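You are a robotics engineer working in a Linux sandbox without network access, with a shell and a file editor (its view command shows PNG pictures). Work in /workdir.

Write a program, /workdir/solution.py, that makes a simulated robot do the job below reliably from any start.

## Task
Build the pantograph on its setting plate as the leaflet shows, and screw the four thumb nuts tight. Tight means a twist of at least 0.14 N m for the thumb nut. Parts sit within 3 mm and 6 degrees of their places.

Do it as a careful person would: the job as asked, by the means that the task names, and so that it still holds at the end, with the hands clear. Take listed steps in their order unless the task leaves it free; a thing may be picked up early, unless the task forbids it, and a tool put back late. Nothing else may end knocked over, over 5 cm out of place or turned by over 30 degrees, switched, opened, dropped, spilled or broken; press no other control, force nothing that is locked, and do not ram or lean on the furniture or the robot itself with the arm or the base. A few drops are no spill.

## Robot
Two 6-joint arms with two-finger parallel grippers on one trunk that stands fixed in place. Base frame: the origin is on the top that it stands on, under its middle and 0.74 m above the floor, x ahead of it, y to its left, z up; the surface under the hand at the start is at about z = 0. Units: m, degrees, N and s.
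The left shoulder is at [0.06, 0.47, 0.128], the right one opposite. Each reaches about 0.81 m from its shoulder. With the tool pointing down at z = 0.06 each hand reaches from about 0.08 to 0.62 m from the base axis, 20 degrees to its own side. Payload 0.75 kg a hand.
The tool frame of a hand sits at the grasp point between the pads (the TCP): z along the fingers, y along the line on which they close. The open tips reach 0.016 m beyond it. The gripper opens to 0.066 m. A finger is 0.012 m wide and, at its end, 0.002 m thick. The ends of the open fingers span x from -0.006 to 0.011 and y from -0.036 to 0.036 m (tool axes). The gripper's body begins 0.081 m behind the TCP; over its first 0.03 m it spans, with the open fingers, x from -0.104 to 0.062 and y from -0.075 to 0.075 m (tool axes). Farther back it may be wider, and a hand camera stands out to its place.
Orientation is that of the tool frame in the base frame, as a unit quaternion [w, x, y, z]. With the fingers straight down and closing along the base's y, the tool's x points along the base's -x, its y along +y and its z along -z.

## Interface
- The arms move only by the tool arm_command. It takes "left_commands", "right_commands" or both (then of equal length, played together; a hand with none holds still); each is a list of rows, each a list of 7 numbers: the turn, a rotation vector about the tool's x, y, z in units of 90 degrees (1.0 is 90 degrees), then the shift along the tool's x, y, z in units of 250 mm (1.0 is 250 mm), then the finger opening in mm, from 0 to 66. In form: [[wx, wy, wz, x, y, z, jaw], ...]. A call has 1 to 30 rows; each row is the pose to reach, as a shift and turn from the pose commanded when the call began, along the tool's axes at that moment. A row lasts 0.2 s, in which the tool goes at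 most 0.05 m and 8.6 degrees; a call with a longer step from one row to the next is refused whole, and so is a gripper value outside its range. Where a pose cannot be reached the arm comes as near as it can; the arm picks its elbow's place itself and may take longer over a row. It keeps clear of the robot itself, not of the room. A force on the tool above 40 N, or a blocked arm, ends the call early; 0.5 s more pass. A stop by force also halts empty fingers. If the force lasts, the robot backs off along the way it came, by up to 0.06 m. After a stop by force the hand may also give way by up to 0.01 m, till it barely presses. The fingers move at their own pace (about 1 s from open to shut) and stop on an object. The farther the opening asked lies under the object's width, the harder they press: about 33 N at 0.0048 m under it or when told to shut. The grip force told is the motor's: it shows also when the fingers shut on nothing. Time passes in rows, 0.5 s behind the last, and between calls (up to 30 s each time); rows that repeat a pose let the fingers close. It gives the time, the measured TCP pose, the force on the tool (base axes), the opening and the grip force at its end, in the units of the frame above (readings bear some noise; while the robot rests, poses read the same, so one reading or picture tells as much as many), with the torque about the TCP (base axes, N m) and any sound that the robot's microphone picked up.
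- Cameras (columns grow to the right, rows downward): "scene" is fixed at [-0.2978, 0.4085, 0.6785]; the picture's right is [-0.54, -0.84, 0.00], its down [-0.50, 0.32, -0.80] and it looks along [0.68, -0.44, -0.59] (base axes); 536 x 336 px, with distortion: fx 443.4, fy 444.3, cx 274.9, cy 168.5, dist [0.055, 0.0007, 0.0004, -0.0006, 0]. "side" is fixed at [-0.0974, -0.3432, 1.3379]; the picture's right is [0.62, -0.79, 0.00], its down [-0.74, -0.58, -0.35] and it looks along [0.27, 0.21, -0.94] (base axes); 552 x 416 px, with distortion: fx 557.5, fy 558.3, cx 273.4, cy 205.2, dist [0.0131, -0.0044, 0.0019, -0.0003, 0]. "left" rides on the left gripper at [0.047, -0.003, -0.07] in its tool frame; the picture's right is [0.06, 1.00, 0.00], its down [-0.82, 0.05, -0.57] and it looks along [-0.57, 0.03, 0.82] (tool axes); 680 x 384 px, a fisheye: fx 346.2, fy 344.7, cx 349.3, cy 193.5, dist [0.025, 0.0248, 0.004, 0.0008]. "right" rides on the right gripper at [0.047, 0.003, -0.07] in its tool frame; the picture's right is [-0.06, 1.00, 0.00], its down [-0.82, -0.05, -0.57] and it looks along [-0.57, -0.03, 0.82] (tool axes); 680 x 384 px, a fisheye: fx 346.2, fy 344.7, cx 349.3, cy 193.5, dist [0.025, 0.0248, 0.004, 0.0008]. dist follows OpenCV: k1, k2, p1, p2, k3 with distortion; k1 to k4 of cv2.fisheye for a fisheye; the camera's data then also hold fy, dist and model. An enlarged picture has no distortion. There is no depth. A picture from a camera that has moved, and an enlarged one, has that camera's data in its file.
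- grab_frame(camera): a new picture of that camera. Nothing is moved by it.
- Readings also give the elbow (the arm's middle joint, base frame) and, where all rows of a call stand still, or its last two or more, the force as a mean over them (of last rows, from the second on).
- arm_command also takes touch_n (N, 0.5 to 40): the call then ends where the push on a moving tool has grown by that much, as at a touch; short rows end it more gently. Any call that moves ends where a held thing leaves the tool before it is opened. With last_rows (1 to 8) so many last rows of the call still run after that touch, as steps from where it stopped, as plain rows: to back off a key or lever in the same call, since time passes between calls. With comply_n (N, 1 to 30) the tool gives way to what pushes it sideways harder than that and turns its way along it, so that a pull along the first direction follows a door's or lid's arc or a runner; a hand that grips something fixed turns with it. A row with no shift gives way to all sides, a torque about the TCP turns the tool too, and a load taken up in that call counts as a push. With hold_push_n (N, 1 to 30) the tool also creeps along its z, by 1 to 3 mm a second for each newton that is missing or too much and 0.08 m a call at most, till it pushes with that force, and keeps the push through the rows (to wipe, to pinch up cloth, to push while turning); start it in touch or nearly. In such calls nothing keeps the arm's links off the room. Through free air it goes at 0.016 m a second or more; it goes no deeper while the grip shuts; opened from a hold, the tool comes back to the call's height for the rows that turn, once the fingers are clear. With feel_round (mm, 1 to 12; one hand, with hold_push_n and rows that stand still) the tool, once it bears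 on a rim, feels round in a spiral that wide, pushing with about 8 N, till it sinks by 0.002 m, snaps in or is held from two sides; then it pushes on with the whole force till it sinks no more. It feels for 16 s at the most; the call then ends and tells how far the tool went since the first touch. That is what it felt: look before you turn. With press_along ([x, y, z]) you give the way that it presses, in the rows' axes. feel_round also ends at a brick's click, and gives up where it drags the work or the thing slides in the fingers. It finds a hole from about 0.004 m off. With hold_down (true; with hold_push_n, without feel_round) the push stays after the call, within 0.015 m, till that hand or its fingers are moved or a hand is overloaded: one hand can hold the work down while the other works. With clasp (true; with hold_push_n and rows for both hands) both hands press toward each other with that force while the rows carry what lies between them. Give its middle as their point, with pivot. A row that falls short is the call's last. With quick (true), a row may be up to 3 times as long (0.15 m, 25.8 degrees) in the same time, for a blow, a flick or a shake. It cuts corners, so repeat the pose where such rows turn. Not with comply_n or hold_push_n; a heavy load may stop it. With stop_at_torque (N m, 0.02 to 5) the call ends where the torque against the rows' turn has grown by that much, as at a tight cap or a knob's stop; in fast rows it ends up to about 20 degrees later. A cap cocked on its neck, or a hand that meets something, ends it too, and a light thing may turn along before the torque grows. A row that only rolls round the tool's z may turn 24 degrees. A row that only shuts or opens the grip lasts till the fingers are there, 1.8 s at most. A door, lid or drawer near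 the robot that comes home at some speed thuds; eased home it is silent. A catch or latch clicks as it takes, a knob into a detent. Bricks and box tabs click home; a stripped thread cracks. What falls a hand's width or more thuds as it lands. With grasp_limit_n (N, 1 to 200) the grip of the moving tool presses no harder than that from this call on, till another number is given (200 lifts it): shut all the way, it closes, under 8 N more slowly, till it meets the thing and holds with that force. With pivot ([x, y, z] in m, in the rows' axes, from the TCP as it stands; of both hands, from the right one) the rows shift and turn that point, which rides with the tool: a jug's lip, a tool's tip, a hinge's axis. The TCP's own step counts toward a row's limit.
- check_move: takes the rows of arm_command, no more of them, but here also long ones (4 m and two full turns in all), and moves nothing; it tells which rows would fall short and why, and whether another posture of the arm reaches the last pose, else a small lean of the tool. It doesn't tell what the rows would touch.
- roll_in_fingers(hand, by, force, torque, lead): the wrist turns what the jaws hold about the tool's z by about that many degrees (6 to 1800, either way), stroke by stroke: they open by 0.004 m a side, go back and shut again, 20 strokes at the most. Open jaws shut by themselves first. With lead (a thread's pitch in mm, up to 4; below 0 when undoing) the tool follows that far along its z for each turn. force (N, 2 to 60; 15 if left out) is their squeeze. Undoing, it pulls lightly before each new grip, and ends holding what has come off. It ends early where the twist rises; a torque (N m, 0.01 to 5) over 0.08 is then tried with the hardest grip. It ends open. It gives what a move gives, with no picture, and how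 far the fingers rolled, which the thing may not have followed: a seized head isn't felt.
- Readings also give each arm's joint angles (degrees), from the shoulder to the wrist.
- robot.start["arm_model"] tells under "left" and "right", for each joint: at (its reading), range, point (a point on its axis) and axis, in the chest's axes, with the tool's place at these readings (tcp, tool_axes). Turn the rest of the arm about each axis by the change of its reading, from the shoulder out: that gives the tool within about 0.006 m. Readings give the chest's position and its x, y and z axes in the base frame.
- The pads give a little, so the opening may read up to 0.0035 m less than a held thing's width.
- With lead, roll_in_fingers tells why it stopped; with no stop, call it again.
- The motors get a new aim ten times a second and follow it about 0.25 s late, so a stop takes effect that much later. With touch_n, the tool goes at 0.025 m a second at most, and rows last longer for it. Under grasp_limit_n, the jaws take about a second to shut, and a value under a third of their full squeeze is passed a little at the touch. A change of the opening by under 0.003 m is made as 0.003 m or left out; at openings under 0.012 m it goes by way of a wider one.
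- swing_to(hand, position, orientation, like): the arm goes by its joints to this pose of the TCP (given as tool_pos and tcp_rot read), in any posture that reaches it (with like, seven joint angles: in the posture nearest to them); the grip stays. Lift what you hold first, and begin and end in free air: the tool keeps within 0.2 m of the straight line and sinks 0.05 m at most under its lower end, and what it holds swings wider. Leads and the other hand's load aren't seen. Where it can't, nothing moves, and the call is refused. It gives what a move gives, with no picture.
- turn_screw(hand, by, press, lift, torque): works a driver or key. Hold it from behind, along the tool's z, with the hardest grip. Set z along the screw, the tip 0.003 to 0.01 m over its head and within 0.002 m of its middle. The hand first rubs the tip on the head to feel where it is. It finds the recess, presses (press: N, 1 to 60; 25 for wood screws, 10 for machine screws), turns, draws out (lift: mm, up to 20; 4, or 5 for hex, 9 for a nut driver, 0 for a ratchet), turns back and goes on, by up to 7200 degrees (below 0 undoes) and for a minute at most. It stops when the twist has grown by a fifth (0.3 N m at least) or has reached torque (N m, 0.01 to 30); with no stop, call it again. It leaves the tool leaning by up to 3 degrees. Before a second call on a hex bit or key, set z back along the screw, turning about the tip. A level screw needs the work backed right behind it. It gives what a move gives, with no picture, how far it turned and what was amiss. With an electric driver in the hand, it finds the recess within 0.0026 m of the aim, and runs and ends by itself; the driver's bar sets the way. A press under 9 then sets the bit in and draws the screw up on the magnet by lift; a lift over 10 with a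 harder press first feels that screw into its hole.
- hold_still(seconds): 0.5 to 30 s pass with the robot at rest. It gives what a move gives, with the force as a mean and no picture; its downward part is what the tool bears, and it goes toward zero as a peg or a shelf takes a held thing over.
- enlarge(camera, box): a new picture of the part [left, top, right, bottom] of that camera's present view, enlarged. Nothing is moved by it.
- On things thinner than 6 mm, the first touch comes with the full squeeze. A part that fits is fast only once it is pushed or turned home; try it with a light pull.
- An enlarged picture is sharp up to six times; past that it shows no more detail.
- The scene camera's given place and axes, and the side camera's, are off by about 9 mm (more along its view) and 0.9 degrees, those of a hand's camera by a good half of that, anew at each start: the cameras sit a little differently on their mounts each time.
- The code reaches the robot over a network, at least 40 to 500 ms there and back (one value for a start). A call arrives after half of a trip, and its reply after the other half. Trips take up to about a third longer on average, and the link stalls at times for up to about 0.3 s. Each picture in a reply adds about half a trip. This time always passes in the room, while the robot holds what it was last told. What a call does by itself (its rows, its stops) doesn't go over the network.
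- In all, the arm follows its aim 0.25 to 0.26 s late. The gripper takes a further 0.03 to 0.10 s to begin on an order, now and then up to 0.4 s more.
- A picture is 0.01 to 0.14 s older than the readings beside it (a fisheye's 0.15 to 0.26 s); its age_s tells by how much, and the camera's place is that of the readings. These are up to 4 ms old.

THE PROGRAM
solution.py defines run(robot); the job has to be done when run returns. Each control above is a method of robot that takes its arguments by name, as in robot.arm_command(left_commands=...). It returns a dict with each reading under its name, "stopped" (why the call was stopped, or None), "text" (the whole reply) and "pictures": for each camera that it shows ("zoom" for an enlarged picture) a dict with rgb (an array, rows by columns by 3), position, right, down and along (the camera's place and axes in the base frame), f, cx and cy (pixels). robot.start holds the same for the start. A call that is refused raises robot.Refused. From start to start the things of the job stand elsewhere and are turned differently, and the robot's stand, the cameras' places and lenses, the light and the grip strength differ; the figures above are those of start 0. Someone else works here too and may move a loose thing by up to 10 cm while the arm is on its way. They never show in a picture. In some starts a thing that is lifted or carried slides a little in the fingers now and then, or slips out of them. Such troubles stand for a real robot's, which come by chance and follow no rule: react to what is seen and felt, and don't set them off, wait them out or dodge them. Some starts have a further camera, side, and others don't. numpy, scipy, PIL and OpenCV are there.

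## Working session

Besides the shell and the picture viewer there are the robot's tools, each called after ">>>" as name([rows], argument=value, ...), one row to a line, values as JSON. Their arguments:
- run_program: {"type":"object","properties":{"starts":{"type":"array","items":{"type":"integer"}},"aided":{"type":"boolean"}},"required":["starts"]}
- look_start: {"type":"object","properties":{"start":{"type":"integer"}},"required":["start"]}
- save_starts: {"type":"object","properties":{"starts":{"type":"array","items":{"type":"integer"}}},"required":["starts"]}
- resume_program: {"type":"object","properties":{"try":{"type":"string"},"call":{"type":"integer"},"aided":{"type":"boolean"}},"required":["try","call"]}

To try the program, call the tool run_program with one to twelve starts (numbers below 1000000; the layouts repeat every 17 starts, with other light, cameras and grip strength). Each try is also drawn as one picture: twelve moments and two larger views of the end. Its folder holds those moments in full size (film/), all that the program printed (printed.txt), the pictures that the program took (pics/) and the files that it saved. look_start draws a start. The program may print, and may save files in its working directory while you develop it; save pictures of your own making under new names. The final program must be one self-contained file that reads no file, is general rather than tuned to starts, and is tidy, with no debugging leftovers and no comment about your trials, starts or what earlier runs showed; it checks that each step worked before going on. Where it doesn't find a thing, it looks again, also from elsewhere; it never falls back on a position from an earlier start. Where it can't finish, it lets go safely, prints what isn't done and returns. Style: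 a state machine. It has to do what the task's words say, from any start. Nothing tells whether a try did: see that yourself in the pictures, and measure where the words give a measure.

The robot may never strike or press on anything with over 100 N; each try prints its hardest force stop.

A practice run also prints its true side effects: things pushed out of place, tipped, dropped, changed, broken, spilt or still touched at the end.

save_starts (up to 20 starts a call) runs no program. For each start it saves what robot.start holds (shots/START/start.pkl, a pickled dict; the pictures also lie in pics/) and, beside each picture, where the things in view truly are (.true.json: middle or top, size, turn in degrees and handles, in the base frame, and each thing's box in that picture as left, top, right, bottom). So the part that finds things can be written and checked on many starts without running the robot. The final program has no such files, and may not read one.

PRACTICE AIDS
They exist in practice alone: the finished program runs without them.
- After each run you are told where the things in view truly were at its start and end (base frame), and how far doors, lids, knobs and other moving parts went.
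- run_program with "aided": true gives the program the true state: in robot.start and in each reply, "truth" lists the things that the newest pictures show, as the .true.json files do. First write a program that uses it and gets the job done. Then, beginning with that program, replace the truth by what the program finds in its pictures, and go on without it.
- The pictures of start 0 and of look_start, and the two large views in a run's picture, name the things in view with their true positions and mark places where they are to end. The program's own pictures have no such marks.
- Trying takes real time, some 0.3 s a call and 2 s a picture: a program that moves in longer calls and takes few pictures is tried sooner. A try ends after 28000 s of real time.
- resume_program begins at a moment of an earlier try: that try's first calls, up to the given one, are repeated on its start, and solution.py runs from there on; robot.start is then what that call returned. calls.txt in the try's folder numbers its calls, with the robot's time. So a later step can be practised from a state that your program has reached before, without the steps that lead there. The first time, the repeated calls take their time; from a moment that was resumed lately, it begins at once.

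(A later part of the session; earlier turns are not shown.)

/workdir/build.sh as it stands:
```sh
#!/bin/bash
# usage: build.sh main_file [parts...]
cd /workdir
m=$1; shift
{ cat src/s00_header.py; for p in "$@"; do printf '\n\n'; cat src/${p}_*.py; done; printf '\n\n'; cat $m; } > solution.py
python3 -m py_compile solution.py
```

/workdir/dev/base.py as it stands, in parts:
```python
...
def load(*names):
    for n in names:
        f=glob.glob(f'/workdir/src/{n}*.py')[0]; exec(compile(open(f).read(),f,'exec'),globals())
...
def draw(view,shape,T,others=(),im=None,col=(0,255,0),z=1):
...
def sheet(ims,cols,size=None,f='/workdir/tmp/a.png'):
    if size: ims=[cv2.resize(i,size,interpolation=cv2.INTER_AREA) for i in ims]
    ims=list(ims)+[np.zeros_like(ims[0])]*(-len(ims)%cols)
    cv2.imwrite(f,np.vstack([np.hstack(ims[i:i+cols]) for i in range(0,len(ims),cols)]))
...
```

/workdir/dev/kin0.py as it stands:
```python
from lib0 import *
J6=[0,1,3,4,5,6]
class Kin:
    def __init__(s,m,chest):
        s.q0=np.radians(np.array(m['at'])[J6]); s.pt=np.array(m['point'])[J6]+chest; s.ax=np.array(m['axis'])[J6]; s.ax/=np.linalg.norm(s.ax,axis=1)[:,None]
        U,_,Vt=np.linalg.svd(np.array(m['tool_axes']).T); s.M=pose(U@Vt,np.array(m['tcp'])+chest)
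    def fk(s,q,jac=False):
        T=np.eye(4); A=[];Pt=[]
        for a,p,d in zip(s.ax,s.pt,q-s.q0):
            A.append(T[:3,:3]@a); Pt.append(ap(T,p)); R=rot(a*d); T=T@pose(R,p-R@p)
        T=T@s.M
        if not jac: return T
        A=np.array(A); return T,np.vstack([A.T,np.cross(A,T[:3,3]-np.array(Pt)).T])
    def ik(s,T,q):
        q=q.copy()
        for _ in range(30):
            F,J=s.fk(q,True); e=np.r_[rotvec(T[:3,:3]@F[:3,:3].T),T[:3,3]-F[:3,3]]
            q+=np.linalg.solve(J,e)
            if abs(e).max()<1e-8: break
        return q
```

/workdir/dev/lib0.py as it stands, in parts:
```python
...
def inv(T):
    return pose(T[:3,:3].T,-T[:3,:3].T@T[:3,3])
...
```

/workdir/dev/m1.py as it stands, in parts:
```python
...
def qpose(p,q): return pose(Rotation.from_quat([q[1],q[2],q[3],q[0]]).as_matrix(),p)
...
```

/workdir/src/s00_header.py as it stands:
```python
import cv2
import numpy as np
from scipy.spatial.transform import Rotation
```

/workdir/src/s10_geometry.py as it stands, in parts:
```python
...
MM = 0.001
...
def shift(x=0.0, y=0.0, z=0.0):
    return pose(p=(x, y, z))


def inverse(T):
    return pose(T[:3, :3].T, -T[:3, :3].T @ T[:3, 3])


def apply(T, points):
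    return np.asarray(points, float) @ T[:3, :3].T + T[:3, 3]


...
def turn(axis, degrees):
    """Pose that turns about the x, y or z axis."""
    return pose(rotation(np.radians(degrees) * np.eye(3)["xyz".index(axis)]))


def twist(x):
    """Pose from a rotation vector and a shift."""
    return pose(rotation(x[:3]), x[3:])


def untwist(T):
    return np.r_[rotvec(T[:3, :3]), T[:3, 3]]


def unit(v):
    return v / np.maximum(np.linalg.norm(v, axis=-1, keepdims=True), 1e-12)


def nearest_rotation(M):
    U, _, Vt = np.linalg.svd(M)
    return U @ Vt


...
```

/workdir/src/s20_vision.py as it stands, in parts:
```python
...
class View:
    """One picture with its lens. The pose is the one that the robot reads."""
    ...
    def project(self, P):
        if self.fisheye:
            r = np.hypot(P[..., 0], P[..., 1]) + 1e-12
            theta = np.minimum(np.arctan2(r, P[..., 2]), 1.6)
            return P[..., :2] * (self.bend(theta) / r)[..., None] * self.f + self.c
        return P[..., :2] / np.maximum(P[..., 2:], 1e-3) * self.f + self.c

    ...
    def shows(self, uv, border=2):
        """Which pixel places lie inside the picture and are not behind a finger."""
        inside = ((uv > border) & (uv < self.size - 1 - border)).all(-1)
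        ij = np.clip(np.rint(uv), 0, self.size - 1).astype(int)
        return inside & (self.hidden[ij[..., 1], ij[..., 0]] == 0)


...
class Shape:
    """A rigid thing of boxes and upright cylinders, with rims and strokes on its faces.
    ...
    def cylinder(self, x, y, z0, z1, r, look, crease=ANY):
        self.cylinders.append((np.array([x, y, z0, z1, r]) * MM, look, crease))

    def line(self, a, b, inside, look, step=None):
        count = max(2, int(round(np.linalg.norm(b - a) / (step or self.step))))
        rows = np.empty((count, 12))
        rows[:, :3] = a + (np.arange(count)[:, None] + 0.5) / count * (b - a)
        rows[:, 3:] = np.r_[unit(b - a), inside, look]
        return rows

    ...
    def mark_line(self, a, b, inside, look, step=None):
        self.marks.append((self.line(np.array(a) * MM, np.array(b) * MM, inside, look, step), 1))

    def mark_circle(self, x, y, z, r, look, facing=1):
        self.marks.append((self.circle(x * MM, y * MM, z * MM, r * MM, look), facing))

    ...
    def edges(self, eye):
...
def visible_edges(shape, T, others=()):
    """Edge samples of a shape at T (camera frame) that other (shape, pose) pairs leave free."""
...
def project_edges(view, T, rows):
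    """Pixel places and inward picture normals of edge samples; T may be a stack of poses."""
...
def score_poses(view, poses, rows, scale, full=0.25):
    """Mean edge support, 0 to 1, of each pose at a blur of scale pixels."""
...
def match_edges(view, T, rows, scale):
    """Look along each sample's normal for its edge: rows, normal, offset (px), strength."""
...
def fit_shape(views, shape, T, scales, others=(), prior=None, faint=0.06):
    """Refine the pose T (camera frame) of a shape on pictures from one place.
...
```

>>> run_program(starts=[0])

```text
start 0: the program ran to its end; ended at 85 s after 106 calls; force stops 0; side effects: none; picture: runs/007_start0/film.png
truly, at the start (base frame, m): long bar middle [0.328, 0.284, 0.035], turned 7.0 degrees; short bar middle [0.339, 0.19, 0.035], turned 7.0 degrees; pencil bar middle [0.321, 0.235, 0.043], turned 7.0 degrees; short bar middle [0.322, 0.332, 0.035], turned 7.0 degrees; joint post middle [0.221, -0.201, 0.024], turned -130.0 degrees; joint post middle [0.497, -0.295, 0.028], turned 8.0 degrees; joint post middle [0.353, -0.448, 0.028], turned 46.0 degrees; joint post middle [0.298, -0.264, 0.028], turned -164.0 degrees; thumb nut middle [0.306, -0.433, 0.015], turned -64.0 degrees; thumb nut middle [0.264, -0.321, 0.015], turned -24.0 degrees; thumb nut middle [0.455, -0.33, 0.015], turned 84.0 degrees; thumb nut middle [0.554, -0.3, 0.011], turned 155.0 degrees; setting plate middle [0.366, -0.044, 0.026], turned -83.0 degrees; pantograph board middle [0.366, -0.044, 0.016], turned -83.0 degrees; pantograph leaflet middle [0.631, -0.028, 0.133], turned -83.0 degrees
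truly, at the end (base frame, m): long bar middle [0.328, 0.284, 0.035], turned 7.0 degrees; short bar middle [0.339, 0.19, 0.035], turned 7.0 degrees; pencil bar middle [0.321, 0.235, 0.043], turned 7.0 degrees; short bar middle [0.322, 0.332, 0.035], turned 7.0 degrees; joint post middle [0.221, -0.201, 0.024], turned -130.0 degrees; joint post middle [0.497, -0.295, 0.028], turned 8.0 degrees; joint post middle [0.353, -0.448, 0.028], turned 46.0 degrees; joint post middle [0.298, -0.264, 0.028], turned -164.0 degrees; thumb nut middle [0.306, -0.433, 0.015], turned -64.0 degrees; thumb nut middle [0.264, -0.321, 0.015], turned -24.0 degrees; thumb nut middle [0.455, -0.33, 0.015], turned 84.0 degrees; thumb nut middle [0.554, -0.3, 0.011], turned 155.0 degrees; setting plate middle [0.366, -0.044, 0.026], turned -83.0 degrees; pantograph board middle [0.366, -0.044, 0.016], turned -83.0 degrees
3571, -0.0822, 0.0708] [2.4, 3.0, -4.3]
joint 4
[0.   0.   0.   0.   0.08 0.  ] [ 0.12  2.06  0.32 -0.01  0.07 -0.23] [0.3571, -0.0822, 0.0708] [3.3, 4.8, -3.1]
[0.   0.   0.   0.   0.16 0.  ] [ 0.12  2.06  0.32 -0.01  0.07 -0.23] [0.3571, -0.0822, 0.0708] [2.5, 4.0, -3.8]
[0.   0.   0.   0.   0.24 0.  ] [ 0.09  1.94  0.44  0.06 -0.02 -0.27] [0.357, -0.0823, 0.0712] [6.8, 10.1, -1.9]
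[0.   0.   0.   0.   0.32 0.  ] [ 0.09  1.94  0.44  0.06 -0.02 -0.27] [0.357, -0.0823, 0.0712] [7.0, 9.4, -1.4]
[0.  0.  0.  0.  0.4 0. ] [ 0.09  1.94  0.44  0.06 -0.02 -0.27] [0.357, -0.0823, 0.0712] [6.6, 9.7, -2.5]
[0.   0.   0.   0.   0.48 0.  ] [ 0.11  1.71  0.46  0.04  0.03 -0.25] [0.3569, -0.0823, 0.0731] [7.9, 10.7, -2.3]
[0.   0.   0.   0.   0.56 0.  ] [ 0.11  1.69  0.53  0.04  0.56 -0.02] [0.3556, -0.084, 0.073] [0.6, 2.1, -2.7]
[0.   0.   0.   0.   0.64 0.  ] [ 0.11  1.69  0.53  0.04  0.56 -0.02] [0.3556, -0.084, 0.073] [1.6, 2.1, -3.8]
[0.   0.   0.   0.   0.72 0.  ] [ 0.11  1.69  0.53  0.04  0.56 -0.02] [0.3556, -0.084, 0.073] [2.1, 2.5, -3.2]
[0.  0.  0.  0.  0.8 0. ] [ 0.11  1.69  0.53  0.04  0.56 -0.02] [0.3556, -0.084, 0.073] [6.2, 7.3, -2.1]
[0.   0.   0.   0.   0.72 0.  ] [ 0.11  1.69  0.53  0.04  0.56 -0.02] [0.3556, -0.084, 0.073] [2.5, 1.7, -3.2]
[0.   0.   0.   0.   0.64 0.  ] [ 0.11  1.69  0.53  0.04  0.56 -0.02] [0.3556, -0.084, 0.073] [1.4, 2.3, -3.4]
[0.   0.   0.   0.   0.56 0.  ] [ 0.11  1.68  0.52  0.04  0.57 -0.02] [0.3556, -0.084, 0.0731] [2.1, 2.7, -2.5]
[0.   0.   0.   0.   0.48 0.  ] [ 0.11  1.68  0.52  0.04  0.57 -0.02] [0.3556, -0.084, 0.0731] [0.7, 3.3, -3.5]
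[0.  0.  0.  0.  0.4 0. ] [ 0.1   1.66  0.54  0.11  0.49 -0.04] [0.3556, -0.0837, 0.0732] [4.3, 6.6, -1.7]
[0.   0.   0.   0.   0.32 0.  ] [ 0.1   1.69  0.49  0.11  0.51 -0.04] [0.3557, -0.0836, 0.0732] [3.8, 6.0, -1.1]
[0.   0.   0.   0.   0.24 0.  ] [ 0.1   1.69  0.49  0.11  0.51 -0.04] [0.3557, -0.0836, 0.0732] [3.2, 3.8, -2.3]
[0.   0.   0.   0.   0.16 0.  ] [ 0.1   1.69  0.49  0.11  0.51 -0.04] [0.3557, -0.0836, 0.0732] [2.3, 3.8, -2.7]
[0.   0.   0.   0.   0.08 0.  ] [-0.01  1.67  0.49  0.17  0.43 -0.28] [0.3564, -0.0838, 0.0733] [-2.4, -1.9, -3.8]
[0. 0. 0. 0. 0. 0.] [ 0.01  1.63  0.51  0.08  0.37 -0.24] [0.3566, -0.0838, 0.0735] [0.4, 0.3, -1.9]
right 66 0.066 0.1 58.0
right 44 0.0439 0.0 60.1
right 24 0.0241 0.1 62.3
right 12 0.012 0.1 64.3
right 0 0.0 26.0 66.3
left 66 0.066 0.1 73.2
left 44 0.0439 0.1 75.3
left 24 0.0241 0.1 77.3
left 12 0.012 0.1 79.3
left 0 0.0 25.5 81.3
```

```bash
cd /workdir; d=$(ls -d runs/* | tail -1); echo $d; cat $d/printed.txt | sed 's/  */ /g' | awk -F']' '/^\[/{split($1,a," "); print $2"]"$3"]"$4"]"; next}{print}'; python3 -c "
import pickle,cv2,numpy as np
L=pickle.load(open('$d/log.pkl','rb'))
g=lambda i:(255*(i[:,:,::-1]/255.)**0.6).astype(np.uint8)
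cv2.imwrite('tmp/a.png',np.vstack([np.hstack([g(L[i]['full']['rgb']),g(L[i+5]['full']['rgb'])]) for i in (0,2,4)]))
"
```

```text
runs/007_start0
 [ 0.03 0.3 0.92 -0.07 0.18 -0.3 ] [0.3568, -0.0841, 0.0828] [-6.4, -9.2, -0.9]
 [ 0.03 0.3 0.92 -0.07 0.18 -0.3 ] [0.3568, -0.0841, 0.0828] [-6.4, -8.3, 0.0]
 [ 0.03 0.3 0.92 -0.07 0.18 -0.3 ] [0.3568, -0.0841, 0.0828] [-6.4, -8.3, 0.4]
 [ 0.03 0.3 0.92 -0.07 0.18 -0.3 ] [0.3568, -0.0841, 0.0828] [-6.8, -8.3, 0.4]
joint 0
 [ 0.03 0.3 0.92 -0.07 0.18 -0.3 ] [0.3568, -0.0841, 0.0828] [-7.3, -7.7, -0.1]
 [ 0.03 0.3 0.92 -0.07 0.18 -0.3 ] [0.3568, -0.0841, 0.0828] [-7.1, -8.3, -0.6]
 [ 0.03 0.3 0.92 -0.07 0.18 -0.3 ] [0.3568, -0.0841, 0.0828] [-6.8, -8.1, 0.3]
 [-0.01 0.31 0.92 0. 0.07 -0.35] [0.3571, -0.0839, 0.0827] [-4.7, -6.4, 0.3]
 [-0.01 0.31 0.92 0. 0.07 -0.35] [0.3571, -0.0839, 0.0827] [-5.7, -6.8, 0.3]
 [ 0.01 0.3 0.93 0. 0.07 -0.22] [0.3569, -0.0838, 0.0827] [-5.0, -6.9, 0.2]
 [ 0.01 0.3 0.93 0. 0.07 -0.22] [0.3569, -0.0838, 0.0827] [-4.9, -7.3, 0.9]
 [ 0.01 0.3 0.93 0. 0.07 -0.22] [0.3569, -0.0838, 0.0827] [-5.7, -7.9, -0.7]
 [ 0.01 0.3 0.93 0. 0.07 -0.22] [0.3569, -0.0838, 0.0827] [-5.8, -7.6, -0.3]
 [ 0.18 0.31 0.91 0.01 0.09 -0.05] [0.3558, -0.0829, 0.0828] [-4.1, -6.5, 0.3]
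 [ 0.18 0.31 0.91 0.01 0.09 -0.05] [0.3558, -0.0829, 0.0828] [-4.6, -7.1, -0.8]
 [ 0.18 0.31 0.91 0.01 0.09 -0.05] [0.3558, -0.0829, 0.0828] [-5.1, -7.4, 0.2]
 [ 0.18 0.31 0.91 0.01 0.09 -0.05] [0.3558, -0.0829, 0.0828] [-5.6, -6.9, 0.6]
 [ 0.18 0.31 0.91 0.01 0.09 -0.05] [0.3558, -0.0829, 0.0828] [-5.7, -7.2, 0.6]
 [ 0.18 0.31 0.91 0.01 0.09 -0.05] [0.3558, -0.0829, 0.0828] [-5.7, -8.0, 0.5]
 [ 0.18 0.31 0.91 0.01 0.09 -0.05] [0.3558, -0.0829, 0.0828] [-5.9, -7.1, -1.3]
 [ 0.18 0.31 0.91 0.01 0.09 -0.05] [0.3558, -0.0829, 0.0828] [-5.7, -8.7, 0.3]
 [ 0.18 0.31 0.91 0.01 0.09 -0.05] [0.3558, -0.0829, 0.0828] [-6.9, -8.7, -1.1]
 [ 0.14 0.32 0.91 0.01 0.08 -0.21] [0.3561, -0.0831, 0.0827] [-7.4, -8.7, -1.1]
 [ 0.14 0.32 0.91 0.01 0.08 -0.21] [0.3561, -0.0831, 0.0827] [-7.0, -8.5, -1.0]
joint 1
 [ 0.08 0.4 0.81 0. 0.1 -0.26] [0.3567, -0.0831, 0.0825] [-5.6, -7.2, -0.2]
 [ 0.11 0.48 0.94 -0.06 -0.02 0.02] [0.3565, -0.0833, 0.0812] [-5.2, -5.5, 0.2]
 [ 0.11 0.59 0.95 0.03 -0.07 -0.01] [0.3563, -0.0831, 0.0802] [-4.8, -6.0, 0.9]
 [ 0.11 0.67 0.89 0.03 -0.09 -0.02] [0.3565, -0.0829, 0.0798] [-4.5, -4.8, 2.3]
 [ 0.11 1.17 0.59 0. 0.13 -0. ] [0.3567, -0.0827, 0.0771] [-7.6, -9.1, -1.3]
 [ 0.05 1.23 0.67 0.09 0.05 -0.09] [0.3568, -0.083, 0.0761] [-6.7, -8.0, 0.4]
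 [ 0.09 1.32 0.6 0.02 0.12 -0.03] [0.3567, -0.0829, 0.0757] [-3.8, -4.2, 1.4]
 [ 0.08 1.4 0.6 0. -0.12 -0.04] [0.3573, -0.0824, 0.075] [-3.7, -3.4, 2.2]
 [ 0.12 1.61 0.64 -0.05 -0.12 0.02] [0.3569, -0.0826, 0.073] [-4.9, -5.9, 1.0]
 [ 0.11 1.73 0.51 -0.03 0.04 -0. ] [0.3569, -0.0827, 0.0726] [-3.8, -4.6, 2.5]
 [ 0.13 1.9 0.58 -0.1 -0.09 0.04] [0.3569, -0.0827, 0.0709] [-4.3, -4.7, 0.5]
 [ 0.1 1.94 0.58 -0.01 -0.07 -0.01] [0.3568, -0.0828, 0.0705] [-1.4, -2.5, 3.0]
 [ 0.11 1.96 0.55 -0.01 -0.06 -0.01] [0.3568, -0.0827, 0.0705] [-1.3, -3.0, 1.3]
 [ 0.08 1.97 0.65 0.02 -0.01 -0.04] [0.3565, -0.0833, 0.0699] [-7.1, -9.1, -1.0]
 [ 0.09 1.99 0.63 -0.01 -0.17 -0.02] [0.3569, -0.0828, 0.0698] [0.0, 0.4, 2.1]
 [ 0.1 2.01 0.6 -0.01 -0.16 -0.02] [0.3569, -0.0827, 0.0698] [-1.6, -1.0, -1.7]
 [ 0.09 1.96 0.68 -0.01 -0.19 -0.02] [0.3568, -0.0829, 0.0698] [-2.8, -1.2, -1.9]
 [ 0.1 1.94 0.57 0.02 0.1 -0.02] [0.3564, -0.0832, 0.0706] [-4.2, -6.2, -2.7]
 [ 0.12 2.07 0.3 0.01 0.24 -0.11] [0.3567, -0.0825, 0.0708] [1.2, 2.1, -0.6]
 [ 0.11 2.09 0.28 0.01 0.25 -0.12] [0.3568, -0.0825, 0.0708] [1.6, 1.7, -2.5]
 [ 0.12 2.1 0.25 0.01 0.26 -0.11] [0.3568, -0.0824, 0.0708] [-0.2, -0.2, -2.9]
 [ 0.13 2.09 0.27 0.01 0.25 -0.1 ] [0.3567, -0.0824, 0.0708] [3.5, 5.6, 0.1]
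 [ 0.09 2.04 0.35 0.06 -0.03 -0.27] [0.3572, -0.082, 0.0708] [7.2, 10.2, -1.1]
 [ 0.12 2.06 0.32 -0.01 0.07 -0.23] [0.3571, -0.0822, 0.0708] [2.4, 3.0, -4.3]
joint 4
 [ 0.12 2.06 0.32 -0.01 0.07 -0.23] [0.3571, -0.0822, 0.0708] [3.3, 4.8, -3.1]
 [ 0.12 2.06 0.32 -0.01 0.07 -0.23] [0.3571, -0.0822, 0.0708] [2.5, 4.0, -3.8]
 [ 0.09 1.94 0.44 0.06 -0.02 -0.27] [0.357, -0.0823, 0.0712] [6.8, 10.1, -1.9]
 [ 0.09 1.94 0.44 0.06 -0.02 -0.27] [0.357, -0.0823, 0.0712] [7.0, 9.4, -1.4]
 [ 0.09 1.94 0.44 0.06 -0.02 -0.27] [0.357, -0.0823, 0.0712] [6.6, 9.7, -2.5]
 [ 0.11 1.71 0.46 0.04 0.03 -0.25] [0.3569, -0.0823, 0.0731] [7.9, 10.7, -2.3]
 [ 0.11 1.69 0.53 0.04 0.56 -0.02] [0.3556, -0.084, 0.073] [0.6, 2.1, -2.7]
 [ 0.11 1.69 0.53 0.04 0.56 -0.02] [0.3556, -0.084, 0.073] [1.6, 2.1, -3.8]
 [ 0.11 1.69 0.53 0.04 0.56 -0.02] [0.3556, -0.084, 0.073] [2.1, 2.5, -3.2]
 [ 0.11 1.69 0.53 0.04 0.56 -0.02] [0.3556, -0.084, 0.073] [6.2, 7.3, -2.1]
 [ 0.11 1.69 0.53 0.04 0.56 -0.02] [0.3556, -0.084, 0.073] [2.5, 1.7, -3.2]
 [ 0.11 1.69 0.53 0.04 0.56 -0.02] [0.3556, -0.084, 0.073] [1.4, 2.3, -3.4]
 [ 0.11 1.68 0.52 0.04 0.57 -0.02] [0.3556, -0.084, 0.0731] [2.1, 2.7, -2.5]
 [ 0.11 1.68 0.52 0.04 0.57 -0.02] [0.3556, -0.084, 0.0731] [0.7, 3.3, -3.5]
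 [ 0.1 1.66 0.54 0.11 0.49 -0.04] [0.3556, -0.0837, 0.0732] [4.3, 6.6, -1.7]
 [ 0.1 1.69 0.49 0.11 0.51 -0.04] [0.3557, -0.0836, 0.0732] [3.8, 6.0, -1.1]
 [ 0.1 1.69 0.49 0.11 0.51 -0.04] [0.3557, -0.0836, 0.0732] [3.2, 3.8, -2.3]
 [ 0.1 1.69 0.49 0.11 0.51 -0.04] [0.3557, -0.0836, 0.0732] [2.3, 3.8, -2.7]
 [-0.01 1.67 0.49 0.17 0.43 -0.28] [0.3564, -0.0838, 0.0733] [-2.4, -1.9, -3.8]
 [ 0.01 1.63 0.51 0.08 0.37 -0.24] [0.3566, -0.0838, 0.0735] [0.4, 0.3, -1.9]
right 66 0.066 0.1 58.0
right 44 0.0439 0.0 60.1
right 24 0.0241 0.1 62.3
right 12 0.012 0.1 64.3
right 0 0.0 26.0 66.3
left 66 0.066 0.1 73.2
left 44 0.0439 0.1 75.3
left 24 0.0241 0.1 77.3
left 12 0.012 0.1 79.3
left 0 0.0 25.5 81.3
```

View /workdir/tmp/a.png

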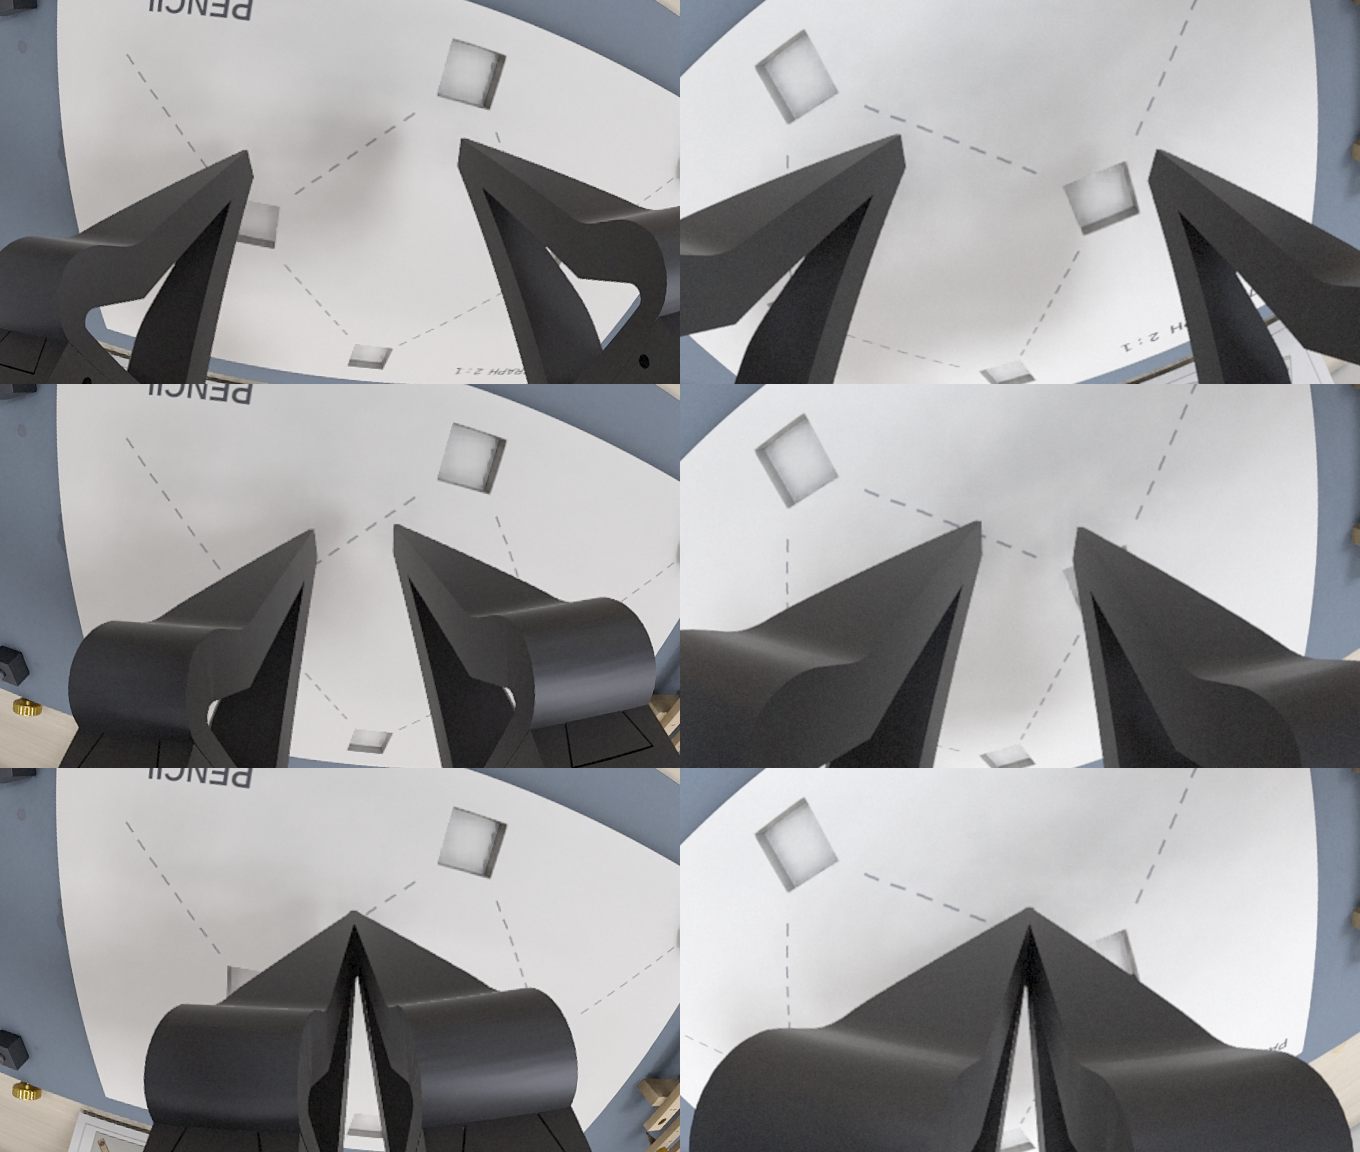

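```bash
cd /workdir
python3 -c "
import pickle,cv2,numpy as np
L=pickle.load(open('runs/007_start0/log.pkl','rb'))
g=lambda i:np.ascontiguousarray((255*(i[:,:,::-1]/255.)**0.5).astype(np.uint8))
o=[]
for i in (0,2,5,7):
    im=g(L[i]['pic']['rgb'])
    for k in range(0,680,50):
        cv2.line(im,(k,0),(k,8),(0,0,255)); cv2.line(im,(0,k),(8,k),(0,0,255))
        if k%100==0: cv2.putText(im,str(k),(k-10,20),0,.4,(0,0,255)); cv2.putText(im,str(k),(10,k+4),0,.4,(0,0,255))
    o.append(im)
cv2.imwrite('tmp/a.png',np.vstack([np.hstack(o[:2]),np.hstack(o[2:])]))
"
```

```text
(no output)
```

View /workdir/tmp/a.png

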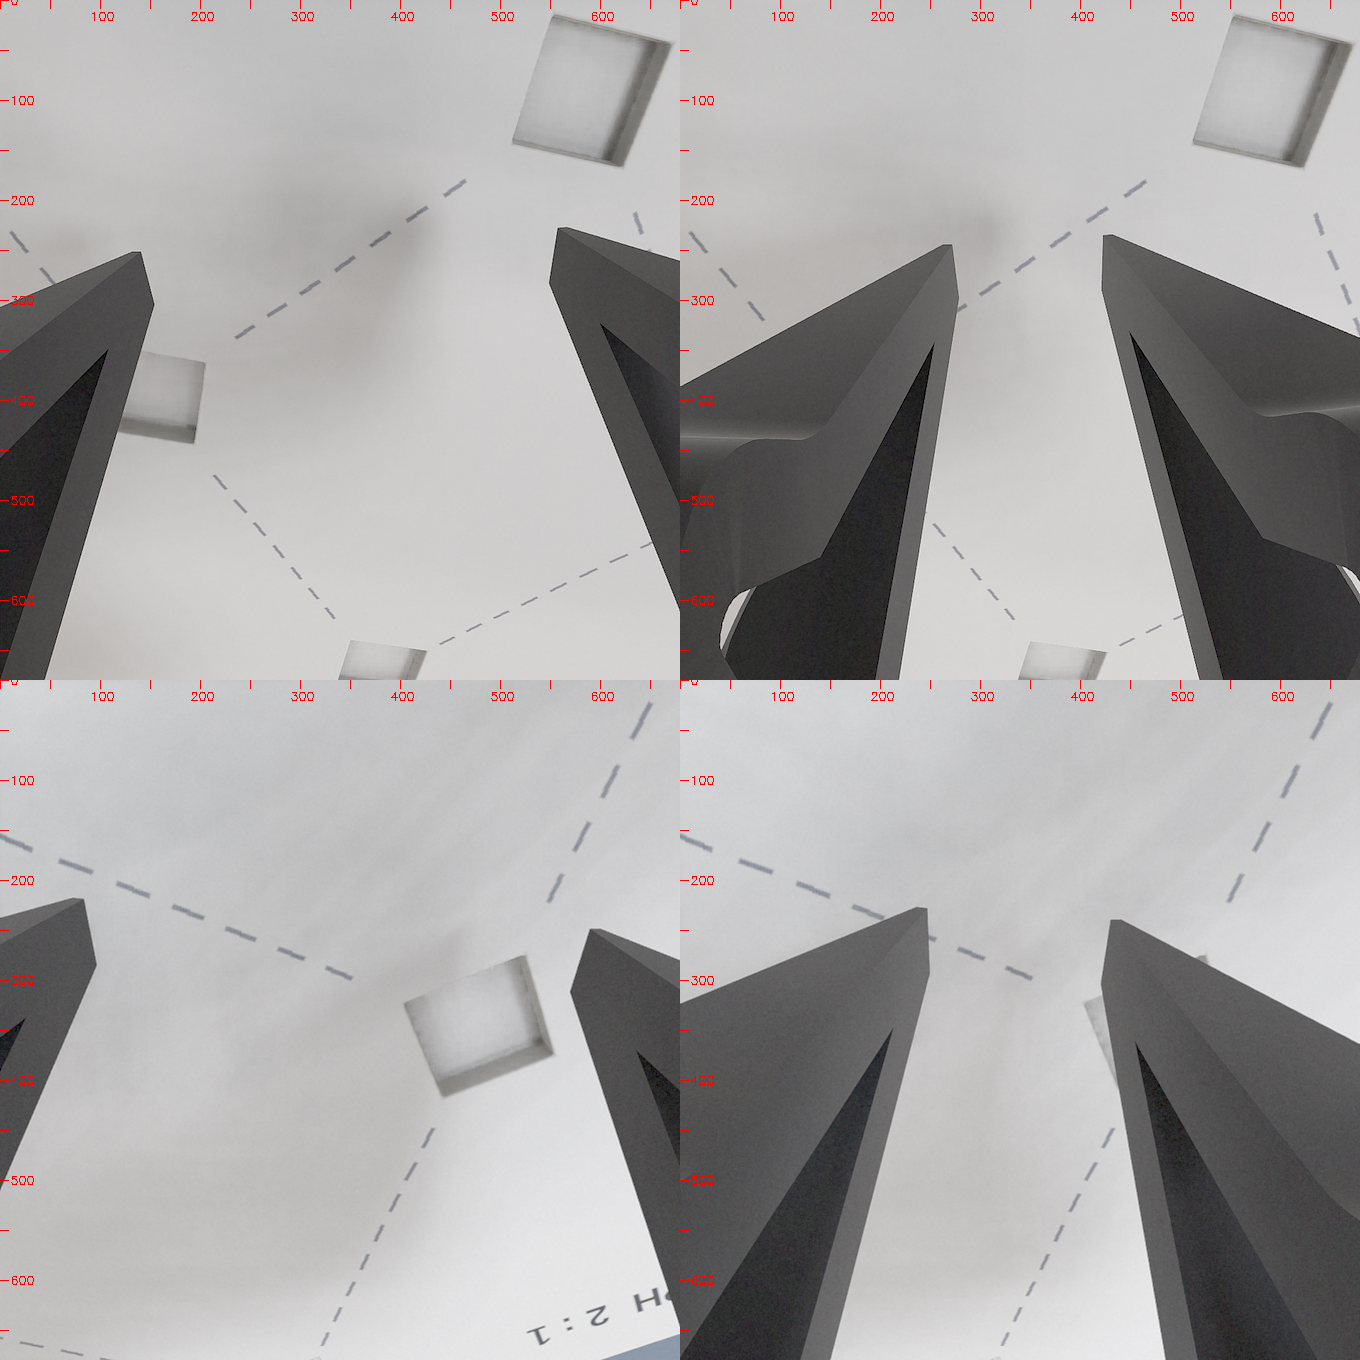

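```bash
cd /workdir/dev; cat > t9.py <<'EOF'
from base import *
from kin0 import qpose
for run in('005_start0','005_start17'):
  d=pickle.load(open(f'../runs/{run}/log.pkl','rb'))
  for hand in('right','left'):
    X=np.array([untwist(inverse(qpose(l['r'][hand+'_tool_pos'],l['r'][hand+'_tcp_rot']))@View(l['pic']).read_pose) for l in d['log'] if l['hand']==hand])
    print(run,hand,np.degrees(X[:,:3]).mean(0),np.degrees(X[:,:3]).std(0),X[:,3:].mean(0)*1e3,X[:,3:].std(0)*1e3, np.median(abs(X[:,3:]-np.median(X[:,3:],0)),0)*1e3)
for i in range(0,17,3):
    d=pickle.load(open(f'../shots/{i}/start.pkl','rb'))
    print([ (inverse(qpose(d[h+'_tool_pos'],d[h+'_tcp_rot']))@View(d['pictures'][h]).read_pose)[:3,3]*1e3 for h in('right','left')])
L=pickle.load(open('../runs/007_start0/log.pkl','rb'))
M={'right':np.array([[-0.061, -0.8163, -0.5744, 0.0482], [0.9981, -0.0495, -0.0357, 0.0022], [0.0007, -0.5755, 0.8178, -0.07], [0.0, 0.0, 0.0, 1.0]]),'left':np.array([[0.0588, -0.816, -0.575, 0.0473], [0.9983, 0.0486, 0.0332, -0.0023], [0.0009, -0.5759, 0.8175, -0.0687], [0.0, 0.0, 0.0, 1.0]])}
for h in M: M[h][:3,:3]=nearest_rotation(M[h][:3,:3])
M0={'right':M['right']@twist(np.r_[np.radians([.16,.4,.18]),-.0014,-.0015,-.0087]),'left':M['left']@twist(np.r_[np.radians([-.65,-.39,-.41]),.00035,-.0045,.0065])}
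def finger(p,jaw):
    s=Shape(1.0*MM); w=jaw*500
    for sg in(-1,1):
        V1=np.array([p[0],sg*(w+p[7]),16]);V2=np.array([-p[0],sg*(w+p[7]),16]);V3=np.array([p[0],sg*(w+p[1]),16])
        B2=np.array([p[2],sg*(w+p[3]),-14]);B3=np.array([p[4],sg*(w+p[5]),-14])
        for a,b,ins in((V1,V2,(0,sg,0)),(V2,B2,(.3,sg,0)),(V3,B3,(-1,-sg*.3,0))):
            s.mark_line(a+(b-a)*.05,b-(b-a)*.05,ins,DARKER,np.linalg.norm(b-a)/20*MM)
    return np.vstack([m[0] for m in s.marks])
def mount(x,h): return M0[h]@twist(x[8:14] if h=='right' else x[14:20])
# manual points first
pts={0:[(140,251),(154,305),(558,228),(549,284)],2:[(272,244),(279,298),(423,235),(422,290)],5:[(83,219),(97,286),(590,249),(570,312)],7:[(247,228),(250,294),(431,240),(421,304)]}
lines={0:[(45,680),(0,307),(680,612),(680,261)],2:[(219,680),(0,387),(521,680),(680,337)],5:[(0,510),(0,243),(680,640),(680,286)],7:[(150,680),(0,323),(486,680),(680,364)]}
for h,ii in(('right',(0,2)),('left',(5,7))):
  for k in range(2):
    f=lambda P:np.concatenate([View(L[i]['pic']).project(apply(inverse(M0[h]),np.array([P[0],P[3]+sg*(L[i]['jaw']/2+P[1]),P[2]])))-pts[i][k+(sg+1)] for i in ii for sg in(-1,1)])
    s=least_squares(f,[0,0,.016,0]); print(h,k,s.x*1e3,abs(s.fun).max())
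def res(x):
    out=[]
    for i in pts:
        v=View(L[i]['pic']); T=inverse(mount(x,L[i]['hand'])); w=L[i]['jaw']*500; p=x
        for sg in(-1,1):
            V=np.array([[p[0],sg*(w+p[7]),16],[-p[0],sg*(w+p[7]),16],[p[0],sg*(w+p[1]),16],[p[2],sg*(w+p[3]),-14],[p[4],sg*(w+p[5]),-14]])*MM
            u=v.project(apply(T,V)); out+=list(u[0]-pts[i][sg+1])+list(u[1]-pts[i][sg+2])
            for a,b,c in((u[1],u[3],lines[i][sg+1]),(u[2],u[4],lines[i][sg+2])):
                d=unit(b-a); out.append(d[0]*(c[1]-a[1])-d[1]*(c[0]-a[0]))
    return np.r_[out,(x[1]-2)*3,x[6],x[8:11]/.003,x[14:17]/.003]
x=np.r_[6,2,-15,0,15,15,0,0,np.zeros(12)]; s=least_squares(res,x,x_scale=np.r_[np.ones(8),np.ones(12)*1e-3]); x=s.x; print(x[:8],np.degrees(x[8:11]),x[11:14]*1e3,np.degrees(x[14:17]),x[17:20]*1e3,abs(s.fun).max())
for it in range(4):
    obs=[]
    for l in L:
        if l['jaw']<.01: continue
        v=View(l['pic']); rows=finger(x,l['jaw']); T=inverse(mount(x,l['hand'])); uv,n=project_edges(v,T,rows); keep=v.shows(uv,8)
        _,n,o,st=match_edges(v,T,rows[keep],1.0); obs.append((l,v,keep,uv[keep]+o[:,None]*n,n))
    def res2(x):
        return np.r_[np.concatenate([((v.project(apply(inverse(mount(x,l['hand'])),finger(x,l['jaw'])[keep,:3]))-t)*n).sum(1) for l,v,keep,t,n in obs]),x[6],x[8:11]/.003,x[14:17]/.003]
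    s=least_squares(res2,x,loss='cauchy',f_scale=.3,x_scale=np.r_[np.ones(8),np.ones(12)*1e-3]); x=s.x
    print(x[:8],np.degrees(x[8:11]),x[11:14]*1e3,np.degrees(x[14:17]),x[17:20]*1e3,np.median(abs(s.fun)))
for h in M: print(h,mount(x,h)[:3,3]*1e3,M0[h][:3,3]*1e3)
pickle.dump({h:mount(x,h) for h in M},open('../tmp/mounts0.pkl','wb'))
EOF
python3 t9.py
```

```text
005_start0 right [-26.85 -28.6   90.26] [0.07 0.06 0.05] [ 48.19   2.16 -70.05] [0.13 0.16 0.15] [0.07 0.1  0.09]
005_start0 left [-28.08 -26.55  83.65] [0.07 0.05 0.06] [ 47.29  -2.31 -68.69] [0.17 0.13 0.18] [0.14 0.09 0.13]
005_start17 right [-26.91 -28.5   90.2 ] [0.06 0.06 0.05] [ 48.18   2.21 -70.02] [0.17 0.18 0.14] [0.09 0.12 0.09]
005_start17 left [-28.12 -26.39  83.63] [0.06 0.07 0.05] [ 47.21  -2.29 -68.68] [0.16 0.13 0.13] [0.08 0.09 0.08]
[array([ 48.09,   2.29, -69.85]), array([ 46.94,  -2.2 , -68.85])]
[array([ 48.33,   2.31, -69.86]), array([ 47.27,  -2.25, -68.86])]
[array([ 48.45,   2.2 , -70.35]), array([ 48.94,  -2.59, -67.45])]
[array([ 48.35,   2.15, -69.75]), array([ 47.18,  -2.02, -68.67])]
[array([ 48.27,   1.96, -70.07]), array([ 47.18,  -2.5 , -68.96])]
[array([ 48.34,   2.13, -70.14]), array([ 46.87,  -2.41, -68.87])]
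right 0 [ 8.23 -0.2  16.31  0.47] 0.4651752492599712
right 1 [-1.99 -0.16 16.61  0.42] 0.5779535017297803
left 0 [ 8.55 -0.11 15.53 -0.27] 0.5712431609278497
left 1 [-1.46 -0.18 15.57 -0.13] 0.5433850017794839
[  5.     1.45 -15.74   2.94   8.91  19.2    0.    -0.09] [-0.12  0.02 -0.09] [-0.27  2.69  1.07] [0.11 0.05 0.11] [-0.13  2.74  2.23] 3.162951151848109
[  4.92   1.97 -15.52   2.85  11.48  14.09  -0.    -0.13] [-0.01 -0.05 -0.04] [-0.08  2.88  0.93] [-0.01 -0.05  0.07] [0.12 2.64 2.25] 0.21264390031467056
[  4.95   1.87 -15.52   2.84  11.12  14.79  -0.    -0.13] [-0.01 -0.03 -0.04] [-0.11  2.89  0.94] [ 0.   -0.04  0.06] [0.11 2.67 2.27] 0.20846561382972467
[  4.95   1.88 -15.52   2.84  11.12  14.8    0.    -0.13] [-0.02 -0.03 -0.04] [-0.11  2.88  0.94] [ 0.   -0.04  0.07] [0.1  2.67 2.26] 0.2157504701634983
[  4.95   1.88 -15.52   2.84  11.12  14.8   -0.    -0.13] [-0.02 -0.03 -0.04] [-0.11  2.88  0.94] [ 0.   -0.04  0.07] [0.11 2.67 2.26] 0.21487807867141212
right [ 51.62   0.9  -77.13] [ 54.51   1.19 -76.25]
left [ 43.78  -1.64 -60.52] [ 47.26  -1.95 -60.79]
```

```bash
cd /workdir/dev; cat > dims.py <<'EOF'
from base import *
def fit_dims(make,p,items,scales=(2,1.5,1,1,1),sig=None):
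    """items: list of [view,T]; numeric fit of dims via refit"""
    p=np.array(p,float); p0=p.copy(); n=len(p)
    for sc in scales:
        Js=[];rs=[];ws=[]
        for k,it in enumerate(items):
            v,T=it; S=make(p); rows=visible_edges(S,T); rows,nn,o,st=match_edges(v,T,rows,sc)
            uv=v.project(apply(T,rows[:,:3])); J=np.zeros((len(rows),n+6*len(items)))
            for i in range(6): J[:,n+6*k+i]=((v.project(apply(T@twist(np.eye(6)[i]*1e-6),rows[:,:3]))-uv)*nn).sum(1)/1e-6
            for i in range(n):
                r2=make(p+np.eye(n)[i]*1e-3).edges(inverse(T)[:3,3])
                d=np.linalg.norm(rows[:,None,:6]-r2[None,:,:6],axis=2); j=d.argmin(1); ok=d.min(1)<2e-4
                J[:,i]=np.where(ok,((v.project(apply(T,r2[j,:3]))-uv)*nn).sum(1)/1e-3,0)
            Js.append(J);rs.append(o);ws.append(np.clip(st/.06-.7,0,1))
        J=np.vstack(Js);r=np.concatenate(rs);w=np.concatenate(ws); x=np.zeros(J.shape[1])
        pr=np.r_[1/np.array(sig if sig is not None else [1.]*n)**2,np.tile([10,10,10,1e3,1e3,1e3],len(items))]
        for width in(3,2,1,.7,.5):
            W=w/(1+((r-J@x)/(width*sc))**2)**2; H=J.T@(J*W[:,None])+np.diag(pr); x=np.linalg.solve(H,J.T@(W*r)+pr*np.r_[p0-p,np.zeros(6*len(items))])
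        p=p+x[:n]
        for k,it in enumerate(items): it[1]=it[1]@twist(x[n+6*k:n+6*k+6])
    print('dims',p,'+-',np.sqrt(np.diag(np.linalg.inv(H)))[:n]*.5,'medres',np.median(abs(r-J@x)))
    return p
def coarse(v,S,T,sr=4,st=.006,scs=(8,4),n=3000):
    rng=np.random.default_rng(0)
    for sc in scs:
        X=np.array([shift(*(rng.normal(size=3)*st))@T@twist(np.r_[rng.normal(size=3)*np.radians(sr),0,0,0]) for _ in range(n)])
        T=X[score_poses(v,X,visible_edges(S,T),sc).argmax()]; sr*=.5; st*=.3
    return T
def crop(im,v,T,c,r=120,z=3):
    u=v.project(apply(T,np.array(c)*MM)); M=np.array([[1,0,r*z-u[0]*z],[0,1,r*z-u[1]*z]]); return cv2.warpAffine(im,M,(2*r*z,2*r*z))
EOF
cat > t10.py <<'EOF'
from dims import *
from kin0 import Kin,J6
L=pickle.load(open('../runs/006_start0/log.pkl','rb')); model=pickle.load(open('../shots/0/start.pkl','rb'))['arm_model']
M={'right':np.array([[-0.061, -0.8163, -0.5744, 0.0482], [0.9981, -0.0495, -0.0357, 0.0022], [0.0007, -0.5755, 0.8178, -0.07], [0.0, 0.0, 0.0, 1.0]]),'left':np.array([[0.0588, -0.816, -0.575, 0.0473], [0.9983, 0.0486, 0.0332, -0.0023], [0.0009, -0.5759, 0.8175, -0.0687], [0.0, 0.0, 0.0, 1.0]])}
for h in M: M[h][:3,:3]=nearest_rotation(M[h][:3,:3])
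M0={'right':M['right']@twist(np.r_[np.radians([.16,.4,.18]),-.0014,-.0015,-.0087]),'left':M['left']@twist(np.r_[np.radians([-.65,-.39,-.41]),.00035,-.0045,.0065])}
OFF={'right':np.radians([1.39,-0.05,-0.17,-0.62,-2.27,-1.73]),'left':np.radians([1.54,0.81,-0.47,-4.51,0.33,2.85])}
def cam(l):
    h=l['cam']; K=Kin(model[h],np.array([0,0,.128])); v=View(l['pic']); q=K.ik(v.read_pose@inverse(M[h]),K.q0); return v,K.fk(q+OFF[h])@M0[h]
def post(p):
    s=Shape(1*MM); s.box((-11,-11,0),(11,11,p[0]),BLACKER); s.cylinder(0,0,p[0],p[1],p[2],BLACKER,None); s.cylinder(0,0,p[1],p[3],p[4],ANY,None); s.cylinder(0,0,p[3],38.5,p[5],ANY,None); return s
def nut(p):
    s=Shape(1*MM); s.cylinder(0,0,p[0],p[1],12,YELLOWER); s.cylinder(0,0,0,p[0],p[2],YELLOWER); s.mark_circle(0,0,p[1],p[3],DARKER); return s
if __name__=='__main__':
    ims=[]
    for tag,make,p,T0 in(('post',post,[15,27,3.2,33,2.8,2.2],shift(.298,-.264,.009)@turn('z',-164)),('nut',nut,[3.5,11,6,2.7],shift(.264,-.321,.009))):
        items=[]
        for l in L:
            if l['tag']==tag or (tag=='nut' and l['tag']=='nutT'):
                v,C=cam(l); T=T0
                if l['tag']=='nutT': T=shift(.554,-.3,.011)@turn('z',7)@turn('y',52)@shift(z=-.0055)
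                T=coarse(v,make(p),inverse(C)@T,2,.002); f=fit_shape([v],make(p),T,[4,3,2,1,1]); items.append([v,f.T]); print(tag,f.support,(C@f.T)[:3,3]*1e3,(C@f.T)[:3,2])
        p=fit_dims(make,p,items,sig=[3]*len(p))
        for v,T in items[:4] if tag=='post' else items[2:]: ims.append(crop(draw(v,make(p),T,z=2),v,T,(0,0,18 if tag=='post' else 5),140,2) if 0 else crop(draw(v,make(p),T,z=1),v,T,(0,0,18 if tag=='post' else 5),150,1))
    sheet([cv2.resize(i,None,fx=1.4,fy=1.4,interpolation=cv2.INTER_CUBIC) for i in ims],4)
EOF
python3 t10.py
```

```text
post 0.5218786780538077 [ 302.98 -259.83    7.85] [0.   0.01 1.  ]
post 0.7068185750023054 [ 302.12 -258.95    8.92] [-0.02 -0.05  1.  ]
post 0.3252422375254756 [ 302.61 -259.12   10.89] [ 0.08 -0.21  0.97]
post 0.6348554276457403 [ 301.35 -259.65    7.77] [-0.01  0.01  1.  ]
dims [15.98 27.73  3.52 34.35  2.86  2.51] +- [0.08 0.14 0.01 0.17 0.02 0.02] medres 0.40979843770851543
nut 0.7659574468085106 [ 268.64 -316.67   12.06] [ 0.02 -0.    1.  ]
nut 0.7333333333333333 [ 268.63 -316.69   12.96] [ 0.02 -0.04  1.  ]
nut 0.7065217391304348 [ 270.15 -316.16   13.74] [ 0.04 -0.06  1.  ]
nut 0.4153846153846154 [ 268.37 -317.28   12.99] [0.19 0.14 0.97]
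nut 0.15882830403299414 [ 556.29 -293.99    7.02] [ 0.8  -0.07  0.6 ]
nut 0.17551600652766394 [ 549.92 -297.71    6.1 ] [0.75 0.23 0.62]
dims [ 3.08 10.47  5.54  2.84] +- [0.58 0.58 1.25 0.01] medres 0.9450207860712501
```

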